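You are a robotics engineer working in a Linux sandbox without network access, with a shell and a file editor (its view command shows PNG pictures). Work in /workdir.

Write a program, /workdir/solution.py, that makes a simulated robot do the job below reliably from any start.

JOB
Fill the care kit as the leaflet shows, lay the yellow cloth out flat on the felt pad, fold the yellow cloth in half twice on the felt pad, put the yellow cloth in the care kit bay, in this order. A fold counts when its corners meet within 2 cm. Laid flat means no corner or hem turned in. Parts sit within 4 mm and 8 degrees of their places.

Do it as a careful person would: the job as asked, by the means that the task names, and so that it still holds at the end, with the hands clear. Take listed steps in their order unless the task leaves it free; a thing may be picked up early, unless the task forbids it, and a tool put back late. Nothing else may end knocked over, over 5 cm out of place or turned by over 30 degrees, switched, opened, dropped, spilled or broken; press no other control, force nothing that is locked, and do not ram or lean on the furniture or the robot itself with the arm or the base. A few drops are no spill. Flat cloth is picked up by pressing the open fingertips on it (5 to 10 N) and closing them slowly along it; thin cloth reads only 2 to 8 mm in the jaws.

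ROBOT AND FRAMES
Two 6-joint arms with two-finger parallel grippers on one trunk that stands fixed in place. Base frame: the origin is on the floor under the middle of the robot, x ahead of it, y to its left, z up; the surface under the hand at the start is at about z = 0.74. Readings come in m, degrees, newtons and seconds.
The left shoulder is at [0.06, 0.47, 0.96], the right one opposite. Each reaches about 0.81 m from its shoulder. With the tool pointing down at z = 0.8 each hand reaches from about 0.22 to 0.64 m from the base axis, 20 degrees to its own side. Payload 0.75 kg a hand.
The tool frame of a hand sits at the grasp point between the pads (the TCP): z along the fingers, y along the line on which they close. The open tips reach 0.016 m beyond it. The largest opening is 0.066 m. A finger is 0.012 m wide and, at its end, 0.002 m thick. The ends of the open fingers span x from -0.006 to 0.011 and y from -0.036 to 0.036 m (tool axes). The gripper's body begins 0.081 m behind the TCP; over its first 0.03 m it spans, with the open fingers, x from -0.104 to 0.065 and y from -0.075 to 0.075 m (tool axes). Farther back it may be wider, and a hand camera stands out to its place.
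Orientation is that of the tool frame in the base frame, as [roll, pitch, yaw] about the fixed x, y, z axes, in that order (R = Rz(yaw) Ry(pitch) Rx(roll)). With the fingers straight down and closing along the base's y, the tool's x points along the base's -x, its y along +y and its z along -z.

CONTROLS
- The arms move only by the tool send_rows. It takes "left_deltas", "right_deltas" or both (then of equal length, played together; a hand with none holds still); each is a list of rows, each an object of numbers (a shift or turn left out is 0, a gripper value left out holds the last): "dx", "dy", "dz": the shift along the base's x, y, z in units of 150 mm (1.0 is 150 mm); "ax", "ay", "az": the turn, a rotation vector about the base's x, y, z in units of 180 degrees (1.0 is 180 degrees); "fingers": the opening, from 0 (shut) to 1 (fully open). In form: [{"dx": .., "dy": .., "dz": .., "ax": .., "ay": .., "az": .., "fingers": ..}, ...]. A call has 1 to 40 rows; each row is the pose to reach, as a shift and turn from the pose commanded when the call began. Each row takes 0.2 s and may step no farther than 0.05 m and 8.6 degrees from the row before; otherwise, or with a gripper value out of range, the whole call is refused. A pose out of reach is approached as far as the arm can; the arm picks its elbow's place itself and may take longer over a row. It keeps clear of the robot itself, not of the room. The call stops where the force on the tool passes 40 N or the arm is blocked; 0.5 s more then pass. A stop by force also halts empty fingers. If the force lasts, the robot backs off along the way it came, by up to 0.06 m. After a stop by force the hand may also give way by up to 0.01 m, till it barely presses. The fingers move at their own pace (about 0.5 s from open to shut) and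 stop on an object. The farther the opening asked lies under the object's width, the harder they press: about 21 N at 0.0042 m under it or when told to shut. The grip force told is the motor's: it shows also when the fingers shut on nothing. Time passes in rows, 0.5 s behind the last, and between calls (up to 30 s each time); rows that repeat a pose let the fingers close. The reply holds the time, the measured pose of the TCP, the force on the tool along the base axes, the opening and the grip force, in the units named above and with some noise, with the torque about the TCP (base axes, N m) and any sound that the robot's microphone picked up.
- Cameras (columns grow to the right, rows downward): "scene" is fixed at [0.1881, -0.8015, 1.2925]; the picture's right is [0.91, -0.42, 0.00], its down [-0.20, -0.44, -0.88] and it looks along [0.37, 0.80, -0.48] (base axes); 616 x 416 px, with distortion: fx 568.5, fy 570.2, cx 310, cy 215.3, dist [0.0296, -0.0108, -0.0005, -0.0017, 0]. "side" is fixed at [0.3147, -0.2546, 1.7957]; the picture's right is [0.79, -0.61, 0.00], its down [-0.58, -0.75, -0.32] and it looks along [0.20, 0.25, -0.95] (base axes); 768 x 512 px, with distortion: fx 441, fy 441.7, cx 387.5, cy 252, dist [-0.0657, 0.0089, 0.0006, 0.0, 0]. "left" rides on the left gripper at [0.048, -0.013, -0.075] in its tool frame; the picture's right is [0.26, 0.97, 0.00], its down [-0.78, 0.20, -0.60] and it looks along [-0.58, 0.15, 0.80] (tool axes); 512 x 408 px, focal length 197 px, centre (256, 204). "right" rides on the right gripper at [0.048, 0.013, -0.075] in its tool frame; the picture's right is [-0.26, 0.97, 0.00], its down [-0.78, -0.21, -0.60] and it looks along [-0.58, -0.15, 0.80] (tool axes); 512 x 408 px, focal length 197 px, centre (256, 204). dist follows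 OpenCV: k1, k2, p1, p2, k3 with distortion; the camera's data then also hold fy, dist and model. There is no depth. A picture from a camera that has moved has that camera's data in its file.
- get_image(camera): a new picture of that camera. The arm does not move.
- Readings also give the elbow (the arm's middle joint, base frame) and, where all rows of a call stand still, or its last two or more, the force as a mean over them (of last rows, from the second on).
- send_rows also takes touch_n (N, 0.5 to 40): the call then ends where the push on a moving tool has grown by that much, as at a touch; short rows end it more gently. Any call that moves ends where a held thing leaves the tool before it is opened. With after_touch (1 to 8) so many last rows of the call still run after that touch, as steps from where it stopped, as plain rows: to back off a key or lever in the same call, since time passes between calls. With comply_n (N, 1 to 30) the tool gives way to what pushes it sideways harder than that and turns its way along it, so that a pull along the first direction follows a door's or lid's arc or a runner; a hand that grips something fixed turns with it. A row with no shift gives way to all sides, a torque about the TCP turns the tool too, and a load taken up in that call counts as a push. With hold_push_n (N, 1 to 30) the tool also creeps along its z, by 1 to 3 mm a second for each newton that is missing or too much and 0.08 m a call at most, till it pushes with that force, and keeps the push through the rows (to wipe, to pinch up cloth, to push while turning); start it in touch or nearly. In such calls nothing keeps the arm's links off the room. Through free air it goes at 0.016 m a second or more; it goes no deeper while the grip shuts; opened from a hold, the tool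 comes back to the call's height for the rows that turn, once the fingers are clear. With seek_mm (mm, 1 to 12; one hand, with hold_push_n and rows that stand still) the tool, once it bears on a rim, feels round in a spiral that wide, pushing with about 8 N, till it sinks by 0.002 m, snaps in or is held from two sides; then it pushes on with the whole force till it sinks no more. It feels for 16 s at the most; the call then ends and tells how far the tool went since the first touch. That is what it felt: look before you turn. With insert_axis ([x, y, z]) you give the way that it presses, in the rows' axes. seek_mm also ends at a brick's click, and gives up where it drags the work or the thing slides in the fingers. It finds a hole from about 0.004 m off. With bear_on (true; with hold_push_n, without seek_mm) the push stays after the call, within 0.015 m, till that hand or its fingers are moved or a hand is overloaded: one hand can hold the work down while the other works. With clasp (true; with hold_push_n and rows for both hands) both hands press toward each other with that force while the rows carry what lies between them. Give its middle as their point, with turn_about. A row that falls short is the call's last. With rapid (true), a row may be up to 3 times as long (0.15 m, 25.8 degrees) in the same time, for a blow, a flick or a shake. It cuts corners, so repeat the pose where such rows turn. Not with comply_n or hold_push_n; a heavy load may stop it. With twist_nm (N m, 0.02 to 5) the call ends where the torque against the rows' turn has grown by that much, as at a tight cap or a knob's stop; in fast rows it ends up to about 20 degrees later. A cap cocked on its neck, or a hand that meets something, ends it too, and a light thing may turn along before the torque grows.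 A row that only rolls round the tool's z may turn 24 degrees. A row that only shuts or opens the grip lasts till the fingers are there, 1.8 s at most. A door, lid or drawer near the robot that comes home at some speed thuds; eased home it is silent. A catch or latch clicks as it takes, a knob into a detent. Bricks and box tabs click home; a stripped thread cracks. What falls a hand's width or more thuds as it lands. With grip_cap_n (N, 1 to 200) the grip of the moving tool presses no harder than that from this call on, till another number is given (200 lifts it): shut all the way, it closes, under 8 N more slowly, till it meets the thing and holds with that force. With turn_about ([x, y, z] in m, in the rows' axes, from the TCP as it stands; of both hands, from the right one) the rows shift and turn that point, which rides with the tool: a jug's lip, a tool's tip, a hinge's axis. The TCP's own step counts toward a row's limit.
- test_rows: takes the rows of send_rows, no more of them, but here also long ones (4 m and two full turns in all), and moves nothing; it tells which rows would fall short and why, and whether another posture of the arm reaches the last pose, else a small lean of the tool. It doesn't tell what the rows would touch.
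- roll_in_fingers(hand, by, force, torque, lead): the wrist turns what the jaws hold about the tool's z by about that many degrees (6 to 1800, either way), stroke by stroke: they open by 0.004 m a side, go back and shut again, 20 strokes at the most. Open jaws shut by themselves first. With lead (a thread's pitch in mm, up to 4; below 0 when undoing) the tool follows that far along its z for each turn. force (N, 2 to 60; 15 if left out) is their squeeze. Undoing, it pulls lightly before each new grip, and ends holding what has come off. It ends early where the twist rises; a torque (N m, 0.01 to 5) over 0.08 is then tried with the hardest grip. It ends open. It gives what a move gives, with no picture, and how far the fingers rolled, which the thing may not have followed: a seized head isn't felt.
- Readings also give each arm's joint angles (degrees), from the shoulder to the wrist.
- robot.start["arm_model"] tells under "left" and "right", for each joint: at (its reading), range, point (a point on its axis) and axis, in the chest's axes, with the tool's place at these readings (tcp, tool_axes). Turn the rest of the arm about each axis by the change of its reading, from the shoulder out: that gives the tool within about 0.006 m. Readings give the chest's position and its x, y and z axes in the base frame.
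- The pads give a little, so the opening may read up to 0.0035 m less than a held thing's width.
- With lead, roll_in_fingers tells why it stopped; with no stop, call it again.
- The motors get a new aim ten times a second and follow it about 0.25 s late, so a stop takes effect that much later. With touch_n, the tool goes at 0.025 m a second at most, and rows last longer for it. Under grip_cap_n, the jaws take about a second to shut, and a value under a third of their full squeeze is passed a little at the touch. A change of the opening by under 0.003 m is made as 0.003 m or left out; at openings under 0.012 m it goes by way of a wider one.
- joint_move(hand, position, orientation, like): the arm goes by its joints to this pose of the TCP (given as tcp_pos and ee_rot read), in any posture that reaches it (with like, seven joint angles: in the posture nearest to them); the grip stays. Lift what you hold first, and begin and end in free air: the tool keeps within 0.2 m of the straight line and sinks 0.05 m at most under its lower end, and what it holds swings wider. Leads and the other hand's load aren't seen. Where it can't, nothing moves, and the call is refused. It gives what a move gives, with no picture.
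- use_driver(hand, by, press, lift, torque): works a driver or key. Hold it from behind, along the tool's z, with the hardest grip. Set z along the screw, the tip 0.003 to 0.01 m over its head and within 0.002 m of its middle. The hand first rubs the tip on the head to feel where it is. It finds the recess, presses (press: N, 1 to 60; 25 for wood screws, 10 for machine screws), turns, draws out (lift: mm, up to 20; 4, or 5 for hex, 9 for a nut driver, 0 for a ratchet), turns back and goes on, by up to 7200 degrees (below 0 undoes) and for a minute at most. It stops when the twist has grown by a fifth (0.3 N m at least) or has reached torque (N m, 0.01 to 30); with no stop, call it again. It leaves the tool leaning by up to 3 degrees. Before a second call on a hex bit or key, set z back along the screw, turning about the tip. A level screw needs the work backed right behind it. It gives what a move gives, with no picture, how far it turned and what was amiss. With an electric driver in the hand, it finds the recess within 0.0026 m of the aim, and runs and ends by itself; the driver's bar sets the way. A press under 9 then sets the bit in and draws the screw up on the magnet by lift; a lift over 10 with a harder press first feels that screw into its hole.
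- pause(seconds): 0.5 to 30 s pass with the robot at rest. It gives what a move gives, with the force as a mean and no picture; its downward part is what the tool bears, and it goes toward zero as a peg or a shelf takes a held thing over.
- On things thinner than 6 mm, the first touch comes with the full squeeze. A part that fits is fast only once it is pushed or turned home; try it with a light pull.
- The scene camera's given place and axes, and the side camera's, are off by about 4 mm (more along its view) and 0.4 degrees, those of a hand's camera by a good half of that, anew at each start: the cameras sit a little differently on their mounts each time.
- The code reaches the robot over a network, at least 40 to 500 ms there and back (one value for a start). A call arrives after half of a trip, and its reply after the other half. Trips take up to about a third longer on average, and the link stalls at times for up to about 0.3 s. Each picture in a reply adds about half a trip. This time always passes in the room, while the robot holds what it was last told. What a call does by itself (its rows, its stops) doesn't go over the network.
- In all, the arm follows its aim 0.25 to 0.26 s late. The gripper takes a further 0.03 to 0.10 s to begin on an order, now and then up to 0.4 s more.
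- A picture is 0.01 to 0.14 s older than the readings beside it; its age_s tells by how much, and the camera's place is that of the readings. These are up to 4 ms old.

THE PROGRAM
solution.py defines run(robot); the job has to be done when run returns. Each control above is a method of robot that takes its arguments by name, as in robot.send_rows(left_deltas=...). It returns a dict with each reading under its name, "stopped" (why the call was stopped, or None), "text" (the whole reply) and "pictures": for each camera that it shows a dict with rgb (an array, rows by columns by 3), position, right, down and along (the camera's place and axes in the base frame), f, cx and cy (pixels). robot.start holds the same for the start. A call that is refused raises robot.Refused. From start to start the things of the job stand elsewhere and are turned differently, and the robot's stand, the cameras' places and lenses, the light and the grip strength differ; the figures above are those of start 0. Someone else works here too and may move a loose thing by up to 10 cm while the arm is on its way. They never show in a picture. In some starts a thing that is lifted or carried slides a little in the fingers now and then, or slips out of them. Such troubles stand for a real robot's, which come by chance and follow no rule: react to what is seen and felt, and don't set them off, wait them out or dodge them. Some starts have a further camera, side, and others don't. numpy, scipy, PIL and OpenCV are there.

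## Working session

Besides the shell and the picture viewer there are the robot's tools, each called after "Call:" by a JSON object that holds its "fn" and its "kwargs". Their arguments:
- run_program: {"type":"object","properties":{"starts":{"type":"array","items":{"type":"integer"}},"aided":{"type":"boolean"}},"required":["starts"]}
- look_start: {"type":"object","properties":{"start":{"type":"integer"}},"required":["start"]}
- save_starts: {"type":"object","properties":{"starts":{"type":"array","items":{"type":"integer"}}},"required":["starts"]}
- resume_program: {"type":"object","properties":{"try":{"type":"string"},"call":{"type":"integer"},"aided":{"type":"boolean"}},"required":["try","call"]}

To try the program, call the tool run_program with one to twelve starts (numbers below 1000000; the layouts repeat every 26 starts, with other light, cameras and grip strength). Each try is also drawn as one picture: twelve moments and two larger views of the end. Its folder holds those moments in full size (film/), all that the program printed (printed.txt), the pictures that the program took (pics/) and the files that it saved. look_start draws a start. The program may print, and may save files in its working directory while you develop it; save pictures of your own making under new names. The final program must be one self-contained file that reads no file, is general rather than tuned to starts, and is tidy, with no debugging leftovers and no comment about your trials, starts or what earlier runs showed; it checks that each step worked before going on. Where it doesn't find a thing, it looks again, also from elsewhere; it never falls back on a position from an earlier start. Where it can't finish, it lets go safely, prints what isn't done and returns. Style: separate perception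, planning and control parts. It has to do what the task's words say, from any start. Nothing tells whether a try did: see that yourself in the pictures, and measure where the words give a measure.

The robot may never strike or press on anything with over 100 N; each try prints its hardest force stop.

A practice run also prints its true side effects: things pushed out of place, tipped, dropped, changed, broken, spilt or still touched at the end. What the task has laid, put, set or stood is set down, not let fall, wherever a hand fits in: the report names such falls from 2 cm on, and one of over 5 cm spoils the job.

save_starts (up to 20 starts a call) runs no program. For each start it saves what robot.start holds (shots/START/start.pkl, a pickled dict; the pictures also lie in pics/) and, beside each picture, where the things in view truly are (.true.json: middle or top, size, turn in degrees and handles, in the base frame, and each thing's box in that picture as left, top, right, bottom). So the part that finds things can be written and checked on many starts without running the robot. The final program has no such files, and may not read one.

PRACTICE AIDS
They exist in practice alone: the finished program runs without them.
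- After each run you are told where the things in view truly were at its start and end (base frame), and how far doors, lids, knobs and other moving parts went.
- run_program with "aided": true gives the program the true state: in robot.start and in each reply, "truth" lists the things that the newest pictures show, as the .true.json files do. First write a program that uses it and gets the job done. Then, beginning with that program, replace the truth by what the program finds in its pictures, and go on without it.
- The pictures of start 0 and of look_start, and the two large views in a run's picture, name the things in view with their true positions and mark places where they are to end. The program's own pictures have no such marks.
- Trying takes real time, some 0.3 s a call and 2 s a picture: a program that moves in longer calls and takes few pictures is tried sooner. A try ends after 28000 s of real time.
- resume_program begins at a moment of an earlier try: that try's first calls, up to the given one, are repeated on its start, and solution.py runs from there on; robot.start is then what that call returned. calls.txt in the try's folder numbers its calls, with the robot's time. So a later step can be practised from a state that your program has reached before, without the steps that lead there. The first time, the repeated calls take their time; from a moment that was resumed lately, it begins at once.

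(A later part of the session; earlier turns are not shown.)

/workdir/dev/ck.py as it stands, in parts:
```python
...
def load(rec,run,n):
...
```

```bash
cd /workdir/dev; cat src/c_perception.py
```

```text
# ======================================================================================
# Perception: pictures, and the fitting of shapes to their colours and edges
# ======================================================================================

RANDOM = np.random.default_rng(0)
ODD_COLOUR = 0.05      # the density of colours that no material explains


def camera_pose(picture):
    axes = np.array([picture["right"], picture["down"], picture["along"]]).T
    return Pose(Rotation.from_matrix(axes).as_matrix(), np.array(picture["position"], float))


def sample(image, pixels):
    """An image's values at fractional pixels of any shape; zero outside it."""
    flat = pixels.reshape(-1, 2).astype(np.float32)
    padded = np.vstack([flat, np.zeros((-len(flat) % 1000, 2), np.float32)]).reshape(-1, 1000, 2)
    values = cv2.remap(image, padded, None, cv2.INTER_LINEAR)
    return values.reshape(padded.size // 2, -1)[:len(flat)].reshape(pixels.shape[:-1] + image.shape[2:])


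def table_gain(rgb):
    """How much brighter than TABLE_COLOUR the table shows in a picture, by channel."""
    colours = rgb[::2, ::2].reshape(-1, 3).astype(float)
    blue = colours[(colours[:, 2] > 1.22 * colours[:, 0]) & (colours[:, 1] > colours[:, 0]) & (colours[:, 2] > 80)]
    return np.median(blue, axis=0) / TABLE_COLOUR if len(blue) > 500 else np.ones(3)


class View:
    """A picture with the camera's pose, in colours that are evened out by the gain."""

    def __init__(self, picture, pose, gain):
        self.pose = pose
        self.focal = np.array([picture["f"], picture.get("fy", picture["f"])])
        self.centre = np.array([picture["cx"], picture["cy"]]) - 0.5
        rgb = np.ascontiguousarray(picture["rgb"])
        if "dist" in picture:
            matrix = np.vstack([np.c_[np.diag(self.focal), self.centre], UP])
            rgb = cv2.undistort(rgb, matrix, np.array(picture["dist"], float))
        self.rgb = (rgb / gain).astype(np.float32)
        self.clear = np.zeros(rgb.shape[:2], np.float32)
        self.clear[2:-2, 2:-2] = 1
        self._likelihoods = {}
        self.expect([])

    def project(self, points):
        return self.project_local(self.pose.local(points))

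    def project_local(self, points):
        return points[..., :2] / np.maximum(points[..., 2:], 0.004) * self.focal + self.centre

    def rays(self, pixels):
        flat = (np.asarray(pixels) - self.centre) / self.focal
        return np.concatenate([flat, np.ones_like(flat[..., :1])], -1) @ self.pose.R.T

    def on_level(self, pixels, height):
        rays = self.rays(pixels)
        return self.pose.p + rays * (height - self.pose.p[2]) / np.minimum(rays[..., 2:], -1e-3)

    def paint(self, image, points, value, margin=0):
        """Fills the picture of the convex hull of points."""
        local = self.pose.local(points)
        ahead, behind = local[local[:, 2] > 0.004], local[local[:, 2] <= 0.004]
        if len(ahead):
            a, b = ahead[:, None], behind[None]
            crossings = (a + (b - a) * (a[..., 2:] - 0.004) / (a[..., 2:] - b[..., 2:])).reshape(-1, 3)
            pixels = self.project_local(np.vstack([ahead, crossings]))
            hull = cv2.convexHull(np.round(pixels).astype(np.int32))
            cv2.fillConvexPoly(image, hull, value)
            if margin:
                cv2.polylines(image, [hull], True, value, 2 * margin)

    def hide_fingers(self, tool, gap):
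        for piece, side in itertools.product(FINGER, (1, -1)):
            self.paint(self.clear, tool.apply((piece + [0, gap / 2, 0]) * [1, side, 1]), 0, margin=2)

    def hide_arm(self, hand):
        _, joints, _, _ = hand.kin.chain(hand.posture)
        cube = np.array(list(itertools.product((-1, 1), repeat=3)))
        for ends in (joints[1:3], joints[2:4]):
            self.paint(self.clear, (ends[:, None] + 1.3 * FOREARM_RADIUS * cube).reshape(-1, 3), 0)
        for box in GRIPPER:
            self.paint(self.clear, hand.pose.apply(box.mean(0) + cube * (np.ptp(box, axis=0) / 2 + 0.01)), 0)
        self.hide_fingers(hand.pose, hand.gap)

    def yellowness(self):
        return (self.rgb[..., 1] - self.rgb[..., 2]) / (self.rgb[..., 1] + 60)

    def likelihood(self, material):
        if material not in self._likelihoods:
            logs = np.log(cv2.GaussianBlur(self.rgb, (0, 0), 0.6) + 8)
            tone = np.dstack([logs[..., 0] - logs[..., 1], logs[..., 2] - logs[..., 1], np.log(self.rgb.mean(2) + 8)])
            mean, spread = np.array(MATERIALS[material], np.float32)
            misfit = (((tone - mean) / spread) ** 2).sum(2)
            self._likelihoods[material] = (1 + misfit / 7) ** -5 / (14 * spread.prod()) + np.float32(ODD_COLOUR)
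        return self._likelihoods[material]

    def expect(self, grounds, covers=()):
        """Tells what lies behind a thing that is looked for, and what may stand before it."""
        self.grounds, self.covers = list(grounds), list(covers)
        self._evidence = {}

    def table_top(self):
        """The pixels within the outline of the bare table."""
        bare = cv2.morphologyEx((self.likelihood("table") > 40).astype(np.uint8), cv2.MORPH_OPEN, np.ones((7, 7)))
        _, labels, stats, centres = cv2.connectedComponentsWithStats(bare)
        spots = self.on_level(centres, TABLE)[:, :2]
        inside = np.all((spots > WORK_AREA[0]) & (spots < WORK_AREA[1]), axis=1)
        keep = (stats[:, cv2.CC_STAT_AREA] > 300) & inside
        keep[1 + np.argmax(np.r_[stats[1:, cv2.CC_STAT_AREA], -1]):][:1] = True
        pixels, top = cv2.findNonZero(bare * keep[labels]), np.zeros_like(self.clear)
        return top if pixels is None else cv2.fillConvexPoly(top, cv2.convexHull(pixels), 1)

    def evidence(self, material):
        """By pixel, how much better a material explains the colour than what is expected there."""
        if "ground" not in self._evidence:
            ground, known = self.likelihood("table"), self.table_top()
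            for thing in self.grounds:
                area = np.zeros_like(known)
                self.paint(area, thing.pose.apply(thing.shape.corners), 1, margin=1)
                ground = np.where(area > 0, np.maximum(ground, self.likelihood(thing.shape.solids[0].material)), ground)
                known = np.maximum(known, area)
            for thing in self.covers:
                self.paint(known, thing.pose.apply(thing.shape.corners), 0)
            self.known, self._evidence["ground"] = known * self.clear, ground
        if material not in self._evidence:
            odds = np.log(self.likelihood(material) / self._evidence["ground"])
            self._evidence[material] = np.dstack([np.clip(odds, -3, 5) * self.known, self.known])
        return self._evidence[material]

    def sees(self, points, things):
        """Which points are neither behind the fingers nor behind one of the things."""
        seen = (sample(self.clear, self.project(points)) > 0.99) & (self.pose.local(points)[:, 2] > 0.02)
        rays, lengths = unit(self.pose.p - points), np.linalg.norm(self.pose.p - points, axis=1)
        for thing in things:
            nearest = ((thing.middle - points) * rays).sum(1)
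            near = seen & (np.linalg.norm(points + nearest[:, None] * rays - thing.middle, axis=1) < thing.shape.extent)
            ends = np.clip(nearest[near, None] + [-thing.shape.extent, thing.shape.extent], 0.003, lengths[near, None])
            sight = points[near, None] + np.linspace(*ends.T, 24, axis=1)[..., None] * rays[near, None]
            seen[near] = thing.distance(sight).min(1, initial=1) > -0.0004
        return seen


def colour_match(view, shape, R, p, thin=1):
    """For many poses: the summed evidence for the shape, and the pixels that it was seen in."""
    total = np.zeros((len(p), 2))
    turned = (view.pose.R.T @ R).astype(np.float32).swapaxes(-1, -2)
    origin = view.pose.local(p).astype(np.float32)[:, None]
    for material, points, faces in shape.skin:
        local = points[::thin].astype(np.float32) @ turned + origin
        facing = -(local * (faces[::thin].astype(np.float32) @ turned)).sum(-1)
        area = np.maximum(facing, 0) / np.maximum(local[..., 2], 0.03) ** 3 * view.focal.prod() * thin
        total += np.einsum("ij,ijk->ik", area, sample(view.evidence(material), view.project_local(local)))
    return total.T


def colour_score(views, shape, R, p, thin=1):
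    """For many poses: the mean evidence in each view, summed. A view that shows little counts for less."""
    score = 0
    for view in views:
        evidence, pixels = colour_match(view, shape, R, p, thin)
        distance = np.linalg.norm(p + R[..., 2] * shape.height / 2 - view.pose.p, axis=-1)
        whole = view.focal.prod() * shape.radius * (shape.radius + shape.height) / np.maximum(distance, 0.05) ** 2
        score = score + evidence / (pixels + 0.3 * whole + 20)
    return score


def climb(score, pose, basis, rounds=10, count=200):
    """Cross-entropy search for the nudge of a pose, within about `basis`, that scores best."""
    size = basis.shape[1]
    mean, spread = np.zeros(size), np.eye(size)
    for turn in range(rounds):
        draws = RANDOM.multivariate_normal(mean, spread, count)
        steps = draws @ basis.T
        scores = score(rot_exp(steps[:, :3]) @ pose.R, pose.p + steps[:, 3:], turn / rounds)
        best = draws[np.argsort(-scores * (1 - 0.002 * np.sign(scores) * (draws ** 2).sum(1)))[:count // 8]]
        mean, spread = best.mean(0), 0.75 * np.cov(best.T) + 0.25 * spread
    return mean


def fit_colours(views, thing, basis, thin=3):
    best = climb(lambda R, p, _: sum(colour_match(view, thing.shape, R, p, thin)[0] for view in views), thing.pose, basis)
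    return Thing(thing.shape, thing.pose.nudged(basis @ best))


def colour_support(views, thing):
    """The mean evidence for a thing, and the number of pixels that it rests on."""
    evidence, pixels = sum(colour_match(view, thing.shape, thing.pose.R[None], thing.pose.p[None])[:, 0] for view in views)
    return evidence / (pixels + 20), pixels


def edge_frames(view, points, along):
    """The pixels of edge points given in the camera's frame, and the edges' left normals there."""
    pixels = view.project_local(points)
    tangents = unit(view.project_local(points + 1e-3 * along) - pixels)
    return pixels, np.stack([tangents[..., 1], -tangents[..., 0]], -1)


def colour_rise(change, contrast):
    signed = np.any(contrast != 0, axis=-1)
    return np.where(signed, (change * contrast).sum(-1), np.linalg.norm(change, axis=-1) / 1.5)


def find_edges(view, outline, pose, reach):
    """For each point, its pixel, its normal, how far along that the edge lies, and whether there is one."""
    local = view.pose.inverse() @ pose
    pixels, normals = edge_frames(view, local.apply(outline.points), outline.along @ local.R.T)
    steps = np.arange(-reach - 1.25, reach + 1.3, 0.5)
    lines = pixels[:, None] + steps[:, None] * normals[:, None]
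    aside = normals[:, None, ::-1] * [1, -1]
    profile = sum(sample(view.rgb, lines + k * aside) for k in (-1, 0, 1)) / 3
    rise = colour_rise(profile[:, 3:] - profile[:, :-3], outline.contrast[:, None])
    places = (steps[3:] + steps[:-3]) / 2
    peak = np.argmax(rise[:, 1:-1] * np.exp(-0.5 * (places[1:-1] / reach) ** 2), axis=1) + 1
    before, best, after = (rise[np.arange(len(peak)), peak + k] for k in (-1, 0, 1))
    offsets = places[peak] + 0.25 * (before - after) / np.minimum(before - 2 * best + after, -1e-6)
    return pixels, normals, offsets, (best > 7) & (best >= before) & (best >= after)


@dataclass
class Fit:
    pose: Pose
    step: np.ndarray          # in units of the basis
    doubt: np.ndarray         # its covariance
    support: float            # the share of the visible outline that lies on edges
    count: int


def fit_edges(view, outline, pose, basis, step=None, noise=1.0):
    """Nudges a pose within about `basis` till its outline lies on the picture's nearest edges."""
    size = basis.shape[1]
    step = np.zeros(size) if step is None else step
    if len(outline.points) < 5:
        return Fit(pose, np.zeros(size), np.eye(size), 0.0, 0)
    for reach in (5, 3, 2, 2):
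        moved = pose.nudged(basis @ step)
        pixels, normals, offsets, found = find_edges(view, outline, moved, reach)
        points = moved.apply(outline.points)
        depths = view.pose.local(points)[:, 2]
        slack = 0.7 + 0.00022 * view.focal[0] / depths
        gradient = np.c_[normals * view.focal, -(normals * (pixels - view.centre)).sum(1)] @ view.pose.R.T / depths[:, None]
        A = np.c_[np.cross(points - moved.p, gradient), gradient] @ basis
        change = np.zeros(size)
        for scale in reach * np.array([0.6, 0.4, 0.25, 0.25]):
            misses = (offsets - A @ change) / slack
            weights = found / (1 + (misses / scale) ** 2) / (noise * slack) ** 2
            doubt = np.linalg.inv(A.T * weights @ A + np.eye(size))
            change = doubt @ (A.T * weights @ offsets - step)
        step = step + change
    hits = found & (np.abs(offsets - A @ change) < slack)
    return Fit(pose.nudged(basis @ step), step, doubt, hits.mean(), hits.sum())


def seek_edges(view, outline, pose, basis, blur=4.0):
    """A rough step toward the picture's edges, from too far off for `fit_edges`."""
    outline = outline.where(slice(None, None, 1 + len(outline.points) // 300))

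    def score(R, p, progress):
        width = max(1.0, blur * (1 - progress))
        smooth = cv2.GaussianBlur(view.rgb, (0, 0), width)
        turned = (view.pose.R.T @ R).swapaxes(-1, -2)
        pixels, normals = edge_frames(view, outline.points @ turned + view.pose.local(p)[:, None], outline.along @ turned)
        change = sample(smooth, pixels + width * normals) - sample(smooth, pixels - width * normals)
        return (np.tanh(colour_rise(change, outline.contrast) / 25) * sample(view.clear, pixels)).sum(1)

    return climb(score, pose, basis, rounds=12, count=320)


def fit_outline(view, outline, pose, basis, noise=1.0):
    """Fits an outline to the nearest edges, or to farther ones where those suit it better."""
    fits = [fit_edges(view, outline, pose, basis, noise=noise)]
    if fits[0].support < 0.88 and len(outline.points) >= 5:
        fits.append(fit_edges(view, outline, pose, basis, seek_edges(view, outline, pose, basis), noise))
    return max(fits, key=lambda fit: fit.support - 0.004 * fit.step @ fit.step)


def visible_outline(view, thing, others=()):
    """The part of a thing's outline that is in sight, thinned to a few pixels, and its share of the whole."""
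    outline = thing.shape.outline(thing.pose.local(view.pose.p))
    cells = np.round(view.project(thing.pose.apply(outline.points)) / 4)
    outline = outline.where(np.unique(cells, axis=0, return_index=True)[1])
    seen = view.sees(thing.pose.apply(outline.points), [thing, *others])
    return outline.where(seen), seen.mean()


def search(views, shape, rests, turns, area=WORK_AREA):
    """The best pose of a shape on the table. `rests` are its ways to lie there, as poses over the origin."""
< truncated lines 290-298 >
...]
    for _, pose in sorted(candidates, key=lambda candidate: -candidate[0])[:3]:
        basis = freedom(pose, [UP * 0.25], np.eye(3)[:2] * spacing, pivot=Thing(shape, pose).middle)
        things.append(fit_colours(views, Thing(shape, pose), basis))
    return max(things, key=lambda thing: colour_score(views, shape, thing.pose.R[None], thing.pose.p[None])[0])


class Calibration:
    """A Kalman filter over what is not known of the arms, and over the places of the tray and the pad.

    Each arm has constant joint offsets, play that changes with its posture, and its camera's seat."""

    SPREADS = {"offsets": np.array([1.5, 1.5, 2.0, 3.0, 3.0, 3.0]) * DEG,
               "play": np.array([0.08, 0.10, 0.12, 0.2, 0.2, 0.2]) * DEG,
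               "seat": np.r_[np.full(3, 0.25 * DEG), np.full(3, 0.003)]}
    LOOSE = np.array([8 * DEG, 0.03, 0.03])

    def __init__(self, hands, landmarks):
        sizes = [((hand, kind), 6) for hand in hands for kind in self.SPREADS] + [(name, 3) for name in landmarks]
        ends = np.cumsum([size for _, size in sizes])
        self.at = {key: slice(end - size, end) for (key, size), end in zip(sizes, ends)}
        self.state = np.zeros(ends[-1])
        self.doubt = np.diag(np.concatenate([self.SPREADS.get(key[1], self.LOOSE) for key, _ in sizes]) ** 2)

    def offsets(self, hand):
        return self.state[self.at[hand, "offsets"]] + self.state[self.at[hand, "play"]]

    def seat(self, hand):
        return self.state[self.at[hand, "seat"]]

    def landmark(self, name):
        yaw, x, y = self.state[self.at[name]]
        return upright(x, y, TABLE, yaw)

    def loosen(self, key, spread, kept=1.0):
        at = self.at[key]
        self.state[at] *= kept
        self.doubt[at] *= kept
        self.doubt[:, at] *= kept
        self.doubt[at, at] += np.diag(np.square(spread))

    def place(self, name, pose):
        self.loosen(name, self.LOOSE, kept=0)
        self.state[self.at[name]] = pose.yaw, pose.p[0], pose.p[1]

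    def moved(self, hand, angle):
        kept = np.exp(-angle / (40 * DEG))
        self.loosen((hand, "play"), self.SPREADS["play"] * np.sqrt(1 - kept ** 2), kept)

    def effects(self, eye, pose, landmark=None):
        """How each unknown moves a thing in the sight of a hand's camera; without a landmark, the hand itself."""
        axes, points, R, _ = eye.kin.chain(eye.posture)
        J = np.zeros((6, len(self.state)))
        J[:, self.at[eye.hand, "seat"]] = -freedom(pose, R.T, R.T, pivot=eye.camera.p)
        if landmark:
            joints = -np.vstack([axes.T, np.cross(axes, pose.p - points).T])
            J[:, self.at[eye.hand, "offsets"]] = J[:, self.at[eye.hand, "play"]] = joints
            J[:, self.at[landmark]] = sliding(pose, 1, 1)
        return J

    def basis(self, J):
        return np.linalg.cholesky(J @ self.doubt @ J.T + 1e-12 * np.eye(6))

    def learn(self, J, step, doubt=None):
        gain = self.doubt @ np.linalg.solve(self.basis(J), J).T
        self.state += gain @ step
        if doubt is not None:
            self.doubt -= gain @ (np.eye(6) - doubt) @ gain.T


class Hand:
    """Where a hand and its camera truly are, by its readings and the calibration."""

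    def __init__(self, link, hand, calibration):
        start = link.robot.start
        self.link, self.hand, self.calibration = link, hand, calibration
        self.kin = Kinematics(start["arm_model"][hand], np.array(start["chest position"]))
        self.mount = self._read_pose().inverse() @ camera_pose(start["pictures"][hand])
        self.gain, self.seated = None, False
        self.last_look = self.joints

    def _read_pose(self):
        readings = self.link.readings
        rotation = Rotation.from_euler("xyz", readings[self.hand + "_ee_rot"], degrees=True)
        return Pose(rotation.as_matrix(), np.array(readings[self.hand + "_tcp_pos"]))

    @property
    def joints(self):
        """The joint readings, sharpened by the finer reading of the tool's place."""
        q = np.array(self.link.readings[self.hand + "_joint angles"])[Kinematics.JOINTS] * DEG
        weights = np.repeat([1 / (0.1 * DEG), 1 / 0.00015], 3)
        A = np.vstack([self.kin.jacobian(q) * weights[:, None], np.eye(6) / (0.04 * DEG)])
        b = np.r_[self.kin.forward(q).step_to(self._read_pose()) * weights, np.zeros(6)]
        return q + np.linalg.lstsq(A, b, rcond=None)[0]

    @property
    def offsets(self):
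        return self.calibration.offsets(self.hand)

    @property
    def posture(self):
        return self.joints + self.offsets

    @property
    def pose(self):
        return self.kin.forward(self.posture)

    @property
    def seat(self):
        return self.mount.nudged(self.calibration.seat(self.hand))

    @property
    def camera(self):
        return self.pose @ self.seat

    @property
    def gap(self):
        return self.link.readings[self.hand + "_finger_gap"]

    def look(self):
        picture = self.link.picture(self.hand)
        self.calibration.moved(self.hand, np.abs(self.joints - self.last_look).max())
        self.last_look = self.joints
        if self.gain is None:
            self.gain = table_gain(picture["rgb"])
        view = View(picture, self.camera, self.gain)
        view.hide_fingers(self.pose, self.gap)
        return view

    def register_fingers(self, view):
        """Finds the camera's seat from a picture of the open fingers. Tells whether they were made out."""
        mirror = [1, np.sign(self.mount.p[1]), 1]
        outline = Outline.join([Outline.of_lines(edge * mirror, 0.001) for edge in FINGER_EDGES])
        view.clear[:] = 1
        for last in (False, True):
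            J = self.calibration.effects(self, self.pose)
            fit = fit_outline(view, outline, self.pose, self.calibration.basis(J), noise=1.2)
            if fit.support > 0.7:
                self.calibration.learn(J, fit.step, fit.doubt if last else None)
                view.pose = self.camera
        view.hide_fingers(self.pose, self.gap)
        return fit.support > 0.7

    def register(self, view, name, others):
        """Corrects the calibration, and the view's pose with it, by a landmark.

        Tells whether that was where it should be, or None if too little of it is in sight."""
        before, found = self.calibration.state.copy(), None
        J = self.calibration.effects(self, self.calibration.landmark(name), name)
        rough = np.linalg.norm(self.calibration.basis(J)[3:]) > 0.006
        for stage in ("colours", "outline", "last")[0 if rough else 2:]:
            thing = Thing(SHAPES[name], self.calibration.landmark(name))
            J = self.calibration.effects(self, thing.pose, name)
            basis, (outline, share) = self.calibration.basis(J), visible_outline(view, thing, others)
            if len(outline.points) < 50 or share < (0.4 if rough or name == "pad" else 0):
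                break
            if stage == "colours":
                step = climb(lambda R, p, _: colour_match(view, thing.shape, R, p, 3)[0], thing.pose, 1.5 * basis) * 1.5
            elif stage == "outline":
                step = fit_edges(view, outline, thing.pose, basis, seek_edges(view, outline, thing.pose, basis / 2) / 2).step
            else:
                fit = fit_outline(view, outline, thing.pose, basis)
                step, found = fit.step, fit.support > (0.78 if rough else 0.68) and fit.step @ fit.step < 50
                LOG(f"   reg {self.hand} {name} r{int(rough)} sup {fit.support:.2f} n {fit.count} chi {step @ step:.1f}") if not found or step @ step > 10 or fit.support < .8 else 0
            self.calibration.learn(J, step, fit.doubt if found else None)
            view.pose = self.camera
        if not found:
            self.calibration.state = before
            view.pose = self.camera
        return found


def LOG(*words):
    print(*words, file=open("log.txt", "a"))


class Scene:
    """Where the things are believed to be. `riders` are the parts in the tray, with their poses in its frame."""

    LANDMARKS = ("tray", "pad")
    GROUNDS = ("tray", "pad", "stick block")

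    def __init__(self, link, calibration):
        self.link, self.calibration = link, calibration
        self.things, self.riders = {}, {}
        self.table_edge = None

    def others(self, *names):
        return [thing for name, thing in self.things.items() if name not in names]

    def put(self, name, pose):
        self.things[name] = Thing(SHAPES[name], pose)

    def ground(self, points):
        """The points dropped onto the table, the pad or the floor of the bay."""
        height = TABLE
        for name, area, level in (("pad", PAD.solids[0], FELT), ("tray", BAY, TABLE + BAY.bottom)):
            within = np.abs(self.things[name].pose.local(points)[..., :2] - area.centre) < area.half
            height = np.where(within.all(-1), level, height)
        return np.concatenate([points[..., :2], height[..., None]], -1)

    def from_tray(self, points):
        """How far points lie outside of the tray's outline."""
        return (np.abs(self.things["tray"].pose.local(points)[..., :2]) - TRAY.solids[0].half).max(-1)

    def from_pad_edge(self, points):
        beyond = np.abs(self.things["pad"].pose.local(points)[..., :2]) - PAD.solids[0].half
        return np.abs(beyond.max(-1))

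    def _follow_landmarks(self):
        for name in self.things.keys() & self.LANDMARKS:
            self.put(name, self.calibration.landmark(name))
        for name, pose in self.riders.items():
            self.put(name, self.things["tray"].pose @ pose)

    def _expect(self, views, name, covered=True):
        covers = [thing for other, thing in self.things.items() if other not in (name, *self.GROUNDS)]
        for view in views:
            view.expect([self.things[ground] for ground in self.GROUNDS if ground != name and ground in self.things],
                        covers if covered else [])

    def fixed_view(self):
        picture = self.link.picture("scene")
        return View(picture, camera_pose(picture), table_gain(picture["rgb"]))

    def look(self, hand, held=None):
        """A picture from a hand, its pose corrected by the landmarks in it."""
        view = hand.look()
        if not hand.seated and hand.gap > OPENING - 0.002:
            hand.seated = hand.register_fingers(view)
        load = [Thing(held.shape, hand.pose @ held.pose)] if held else []
        clear, view.registered = view.clear, {}
        cloth = cv2.morphologyEx((view.yellowness() > 0.3).astype(np.uint8), cv2.MORPH_OPEN, np.ones((7, 7)))
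        view.clear = clear * (1 - cv2.dilate(cloth, np.ones((13, 13))))
        for name in self.LANDMARKS:
            if name in self.things:
                self._expect([view], name)
                view.registered[name] = hand.register(view, name, self.others(name) + load)
        view.clear = clear
        self._follow_landmarks()
        return view

    def find_landmark(self, name, hand, view):
        """Looks for the tray or the pad anywhere in a hand's view. Tells whether it was found."""
        views = [view, self.fixed_view()]
        self._expect(views, name)
        pose = search(views, SHAPES[name], [STANDING], np.arange(-60, 91, 30) * DEG).pose
        for turn in (0, np.pi, np.pi / 2):
            self.calibration.place(name, pose @ upright(0, 0, 0, turn))
            if hand.register(view, name, self.others(name)):
                self.put(name, pose)
                self._follow_landmarks()
                return True
        return False

    def find(self, name, views):
        """Looks for a loose thing anywhere, standing or lying. Tells whether it was found."""
        self.things.pop(name, None)
        self.riders.pop(name, None)
        shape = SHAPES[name]
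        self._expect(views, name)
        rests = [LEAFLET_REST if shape is LEAFLET else STANDING]
        turns = [0] if shape.round or shape is LEAFLET else np.arange(0, 180, 30) * DEG
        found = [search(views, shape, rests, turns)]
        support = [colour_support(views, found[0])]
        LOG(f"   find {name} {found[0].pose.p.round(3)} {np.round(support[0], 1).tolist()}")
        if support[0][0] > 2 and support[0][1] > 150:
            self.things[name] = found[0]
        return name in self.things

    def find_sticks(self, views):
        """Tells the sticks that are not in the tray apart, in the holes of their block."""
        block = self.things["stick block"].pose
        sticks = [part for part in PARTS if part.swatch and part.name not in self.riders]
        self._expect(views, None, covered=False)
        holes = block.apply(STICK_HOLES)
        scores = np.array([colour_score(views, stick.shape, block.R[None], holes) for stick in sticks])
        for row, hole in zip(*linear_sum_assignment(-scores)):
            self.things.pop(sticks[row].name, None)
            LOG(f"   stick {sticks[row].name} {scores[row].round(1)}")
            if scores[row, hole] > -1:
                self.put(sticks[row].name, Pose(block.R, holes[hole]))

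    def refine(self, name, view):
        """Fits a thing anew to a close view. Tells whether it was there."""
        thing, others = self.things[name], self.others(name)
        self._expect([view], name, covered=False)
        turn = 1e-4 if thing.shape.round and thing.pose.R[2, 2] ** 2 > 0.5 else 3 * DEG
        basis = freedom(thing.pose, [UP * turn], np.diag([0.003, 0.003, 0.0003]), thing.middle)
        fits = [fit_outline(view, visible_outline(view, start, others)[0], start.pose, basis)
                for start in (thing, fit_colours([view], thing, basis[:, :3] * 1.5))]
        fit = max(fits, key=lambda fit: fit.support)
        evidence, pixels = colour_support([view], Thing(thing.shape, fit.pose))
        LOG(f"   refine {[(round(float(f.support), 2), ((f.pose.p - thing.pose.p) * 1000).round(1).tolist()) for f in fits]} n {fit.count} col {evidence:.1f} {pixels:.0f}")
        if evidence < 0.8 or fit.support < 0.3:
            return False
        self.put(name, fit.pose)
        return True

    def fit_held(self, tool, view, held):
        """How a part sits in the fingers, or None if it isn't made out there."""
        x, y, z = tool.R.T
        pose, fits = tool @ held.pose, []
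        for turn, shift in ((1 * DEG, 0.001), (5 * DEG, 0.004)):
            basis = freedom(pose, [y * turn, x * 0.6 * DEG, z * 0.6 * DEG], [x * shift, z * shift, y * 0.0005], tool.apply(PADS))
            fits.append(fit_outline(view, visible_outline(view, Thing(held.shape, pose))[0], pose, basis, noise=1.5))
        LOG(f"   held {[(round(float(f.support), 2), (held.pose.step_to(tool.inverse() @ f.pose) * [57, 57, 57, 1000, 1000, 1000]).round(1).tolist()) for f in fits]} n {fits[0].count}")
        fit = fits[int(fits[1].support > fits[0].support + 0.08)]
        return Thing(held.shape, tool.inverse() @ fit.pose) if fit.support > 0.2 else None
```

```bash
cd /workdir/dev; cat sum.sh; cat ../runs/104_start0/log.txt | cut -c1-260; ls ../runs/102_start{4,5,6,13}/ck_*
```

```text
#!/bin/bash
cd /workdir; date +%T; for d in runs/$1*; do echo "== ${d##*_}" $(grep -E "^shape|^\[|MISHAP|DONE|TIME|below|  span|STOPPED.*force|by rows" $d/log.txt | sed -E 's/^shape ([0-9.]+) \[([0-9. ]*)\] .* \(([0-9.]+), \[\[.*\]\], \[([0-9]+), ([0-9]+), ([0-9]+), ([0-9]+), ([0-9]+), ([0-9]+)\]\)/<\3 \4,\5,\9>/; s/^\[([0-9]+)\] t=[0-9]+ (catch|take_|lay_)?/\1:/; s/lowest/lo/; s/neighbour/nb/; s/  span 0//; s/\[\[0, 0, 0\].*\]\], //; s/STOPPED stopped in row [0-9]+ //; s/; the comman.*//; s/\.0([],])/\1/g; s/, /,/g' | cut -c1-${2:-110}); done
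shape 0.988 [282. 280.] [281, 274, 266, 270] 0.98 [0.3, 0.6, 1.6, 0.5] [[-5, 4], [3, 0], [3, 13], [-4, 4]] (1.0, [[0, 0, 0], [-15, 260, -9], [-274, 270, -9], [-273, 1, -9]], [259, 261, 269, 273, 366, 385])
[145] t=232 fold_once
  choose 0.8 [[58.0, 64.0, 44.0, -7.0, 51.0, 18.0], [28.0, 33.0, 104.0, 0.0, 43.0, -14.0]]
  pinch right 0.2 [-26, -21, -22] [-3.0, 5.0, 2.0] gap 0.0022
  pinch left 0.5 [-17, 19, -17] [1.0, 1.0, 1.0] gap 0.0024
lane [0.4   0.199 0.743] 0 0.0
  snap [[542, 57, 753], [528, 316, 744], [318, 316, 865], [329, 82, 869]]
  snap [[406, 74, 753], [377, 327, 744], [268, 314, 952], [278, 79, 955]]
  snap [[409, 76, 744], [446, 339, 757], [456, 315, 954], [468, 75, 952]]
  snap [[409, 76, 744], [455, 332, 761], [502, 315, 856], [511, 76, 847]]
  snap [[409, 76, 744], [455, 332, 761], [496, 316, 843], [505, 76, 840]]
[169] t=267 lower_hem
  below [([49.0, 151.0, -3.0], 2.0, [-5, 19, -21]), ([15.0, -130.0, -3.0], 0.9, [5, -7, -4])]
  snap [[409, 76, 744], [441, 346, 754], [319, 305, 868], [333, 76, 863]]
  snap [[409, 76, 747], [374, 336, 744], [268, 308, 953], [282, 78, 955]]
  snap [[403, 77, 744], [435, 343, 757], [458, 308, 954], [468, 75, 951]]
  snap [[403, 76, 744], [446, 338, 763], [503, 308, 859], [512, 77, 851]]
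  snap [[403, 76, 744], [446, 338, 763], [495, 309, 846], [503, 78, 838]]
[184] t=290 lower_hem
  below [([38.0, 155.0, -3.0], 1.9, [-7, 16, -23]), ([8.0, -127.0, -3.0], 1.2, [4, -4, -4])]
  snap [[403, 76, 744], [437, 347, 756], [321, 308, 865], [331, 76, 866]]
  snap [[405, 75, 749], [372, 337, 743], [267, 312, 951], [284, 77, 957]]
  snap [[403, 78, 744], [437, 345, 757], [457, 309, 956], [470, 77, 953]]
  snap [[403, 78, 744], [450, 339, 764], [504, 310, 857], [511, 75, 851]]
  snap [[403, 78, 744], [450, 339, 764], [497, 310, 845], [505, 76, 839]]
[199] t=314 lower_hem
  below [([39.0, 157.0, -3.0], 1.1, [-10, 17, -23]), ([9.0, -128.0, -3.0], 1.1, [5, -7, -4])]
  over (0.53, [[0, 0, 0], [47, 261, 20], [48, 247, 24], [35, 14, 21]], [15, 43, 233, 247, 253, 266])
ck 211
shape 0.487 [141. 287.] [140, 280, 131, 279] 0.94 [0.4, 0.5, 0.6, 1.1] [[-6, 3], [109, -20], [127, -8], [2, 15]] (0.5, [[0, 0, 0], [38, 268, 14], [33, 264, 9], [24, 2, 11]], [8, 26, 262, 266, 266, 271])
[217] t=344 fold_again
  choose 0.0 [[46.0, 57.0, 56.0, -1.0, 68.0, 38.0]]
  scoop left [-1.  -1.5  1.9] gap 0.0
MISHAP the cloth is not in the fingers
[223] t=353 put_down
ck 227
shape 0.489 [140. 286.] [137, 281, 132, 278] 0.96 [0.4, 0.4, 0.6, 1.2] [[-6, 2], [101, -33], [127, -8], [1, 14]] (0.5, [[0, 0, 0], [40, 268, 14], [35, 264, 9], [28, 14, 22]], [8, 38, 250, 254, 266, 271])
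[232] t=365 fold_again
  choose 0.0 [[46.0, 56.0, 57.0, -1.0, 68.0, 38.0]]
  scoop left [-2.1 -3.3  2. ] gap 0.0012
MISHAP the cloth is not in the fingers
[239] t=379 put_down
ck 243
shape 0.246 [148. 140.] [141, 141, 133, 133] 0.93 [0.5, 0.6, 0.6, 1.0] [[-34, 1], [104, -25], [125, 2], [-1, 11]] (0.25, [[0, 0, 0], [-1, 13, 1], [-6, 9, -2], [3, -112, 10]], [7, 11, 13, 112, 122, 125])
[246] t=388 stow
  stow left [[0.01, 0.341, 0.017], [0.0, 0.14, 0.035], [0.0, 0.1, 0.045], [0.0, 0.02, 0.04], [-0.0, -0.042, 0.025], [-0.0, -0.042, 0.013]]
  choose 0.0 [[33.0, 45.0, 80.0, -3.0, 57.0, 24.0]]
  scoop left [-1.1 -4.6  3.2] gap 0.006
ck 257
ck 258
../runs/102_start13/ck_107.pkl
../runs/102_start13/ck_121.pkl
../runs/102_start13/ck_133.pkl
../runs/102_start13/ck_163.pkl
../runs/102_start13/ck_25.pkl
../runs/102_start13/ck_256.pkl
../runs/102_start13/ck_269.pkl
../runs/102_start13/ck_298.pkl
../runs/102_start13/ck_299.pkl
../runs/102_start4/ck_169.pkl
../runs/102_start4/ck_182.pkl
../runs/102_start4/ck_192.pkl
../runs/102_start4/ck_238.pkl
../runs/102_start4/ck_239.pkl
../runs/102_start4/ck_25.pkl
../runs/102_start5/ck_105.pkl
../runs/102_start5/ck_117.pkl
../runs/102_start5/ck_145.pkl
../runs/102_start5/ck_157.pkl
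../runs/102_start5/ck_224.pkl
../runs/102_start5/ck_25.pkl
../runs/102_start5/ck_395.pkl
../runs/102_start5/ck_396.pkl
../runs/102_start6/ck_167.pkl
../runs/102_start6/ck_180.pkl
../runs/102_start6/ck_208.pkl
../runs/102_start6/ck_221.pkl
../runs/102_start6/ck_25.pkl
../runs/102_start6/ck_292.pkl
../runs/102_start6/ck_293.pkl
```

```bash
cd /workdir/dev; cp -r src src_0730; cat ed.py; python - <<'E'
import pickle
L=pickle.load(open('/workdir/runs/104_start0/log.pkl','rb'))
print(L['log'][-1]['truth']['yellow cloth'])
E
for d in ../runs/102_start* ../runs/032* ../runs/023*; do echo $d $(tail -1 $d/printed.txt); done
```

```text
"""editing helpers (development only)"""
def sub(f,a,b,n=1):
    f='/workdir/dev/'+(f if '/' in f or f.startswith(('m_','cz')) else 'src/'+f)+('' if f.endswith('.py') else '.py')
    s=open(f).read(); assert a in s,(f,a); open(f,'w').write(s.replace(a,b) if n==0 else s.replace(a,b,n))
def between(f,a,b,new):
    f='/workdir/dev/src/'+f+'.py'; s=open(f).read(); i=s.index(a); j=len(s) if b is None else s.index(b,i+1); open(f,'w').write(s[:i]+new+s[j:])
{'name': 'yellow cloth', 'centre': [0.491, 0.264, 0.753], 'corners': [[0.417, 0.219, 0.753], [0.55, 0.195, 0.749], [0.569, 0.33, 0.746], [0.441, 0.347, 0.756]], 'top_z': 0.775, 'own_corners': [[0.442, 0.334, 0.755], [0.441, 0.347, 0.756], [0.436, 0.343, 0.753], [0.445, 0.222, 0.765]], 'lies_open': 0.25}
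../runs/102_start0 real 1493 sim 624.2 calls 353 pics 66
../runs/102_start1 real 1932 sim 735.5 calls 380 pics 64
../runs/102_start10 real 1202 sim 510.1 calls 235 pics 41
../runs/102_start13 real 1147 sim 522.1 calls 299 pics 54
../runs/102_start16 real 1352 sim 510.6 calls 257 pics 47
../runs/102_start2 real 2129 sim 858.9 calls 395 pics 66
../runs/102_start3 real 862 sim 483.7 calls 279 pics 67
../runs/102_start4 real 1136 sim 485.8 calls 239 pics 47
../runs/102_start5 real 1626 sim 710.3 calls 396 pics 73
../runs/102_start6 real 1337 sim 623.1 calls 293 pics 57
../runs/102_start8 real 1354 sim 561.5 calls 309 pics 53
../runs/102_start9 real 1514 sim 564.2 calls 266 pics 47
../runs/032_start0 real 47 sim 132.5 calls 90 pics 5
../runs/023_start15 real 264 sim 218.6 calls 156 pics 38
../runs/023_start17 real 227 sim 196.9 calls 147 pics 37
../runs/023_start25 real 462 sim 375.9 calls 279 pics 64
../runs/023_start6 real 278 sim 250.9 calls 155 pics 39
```

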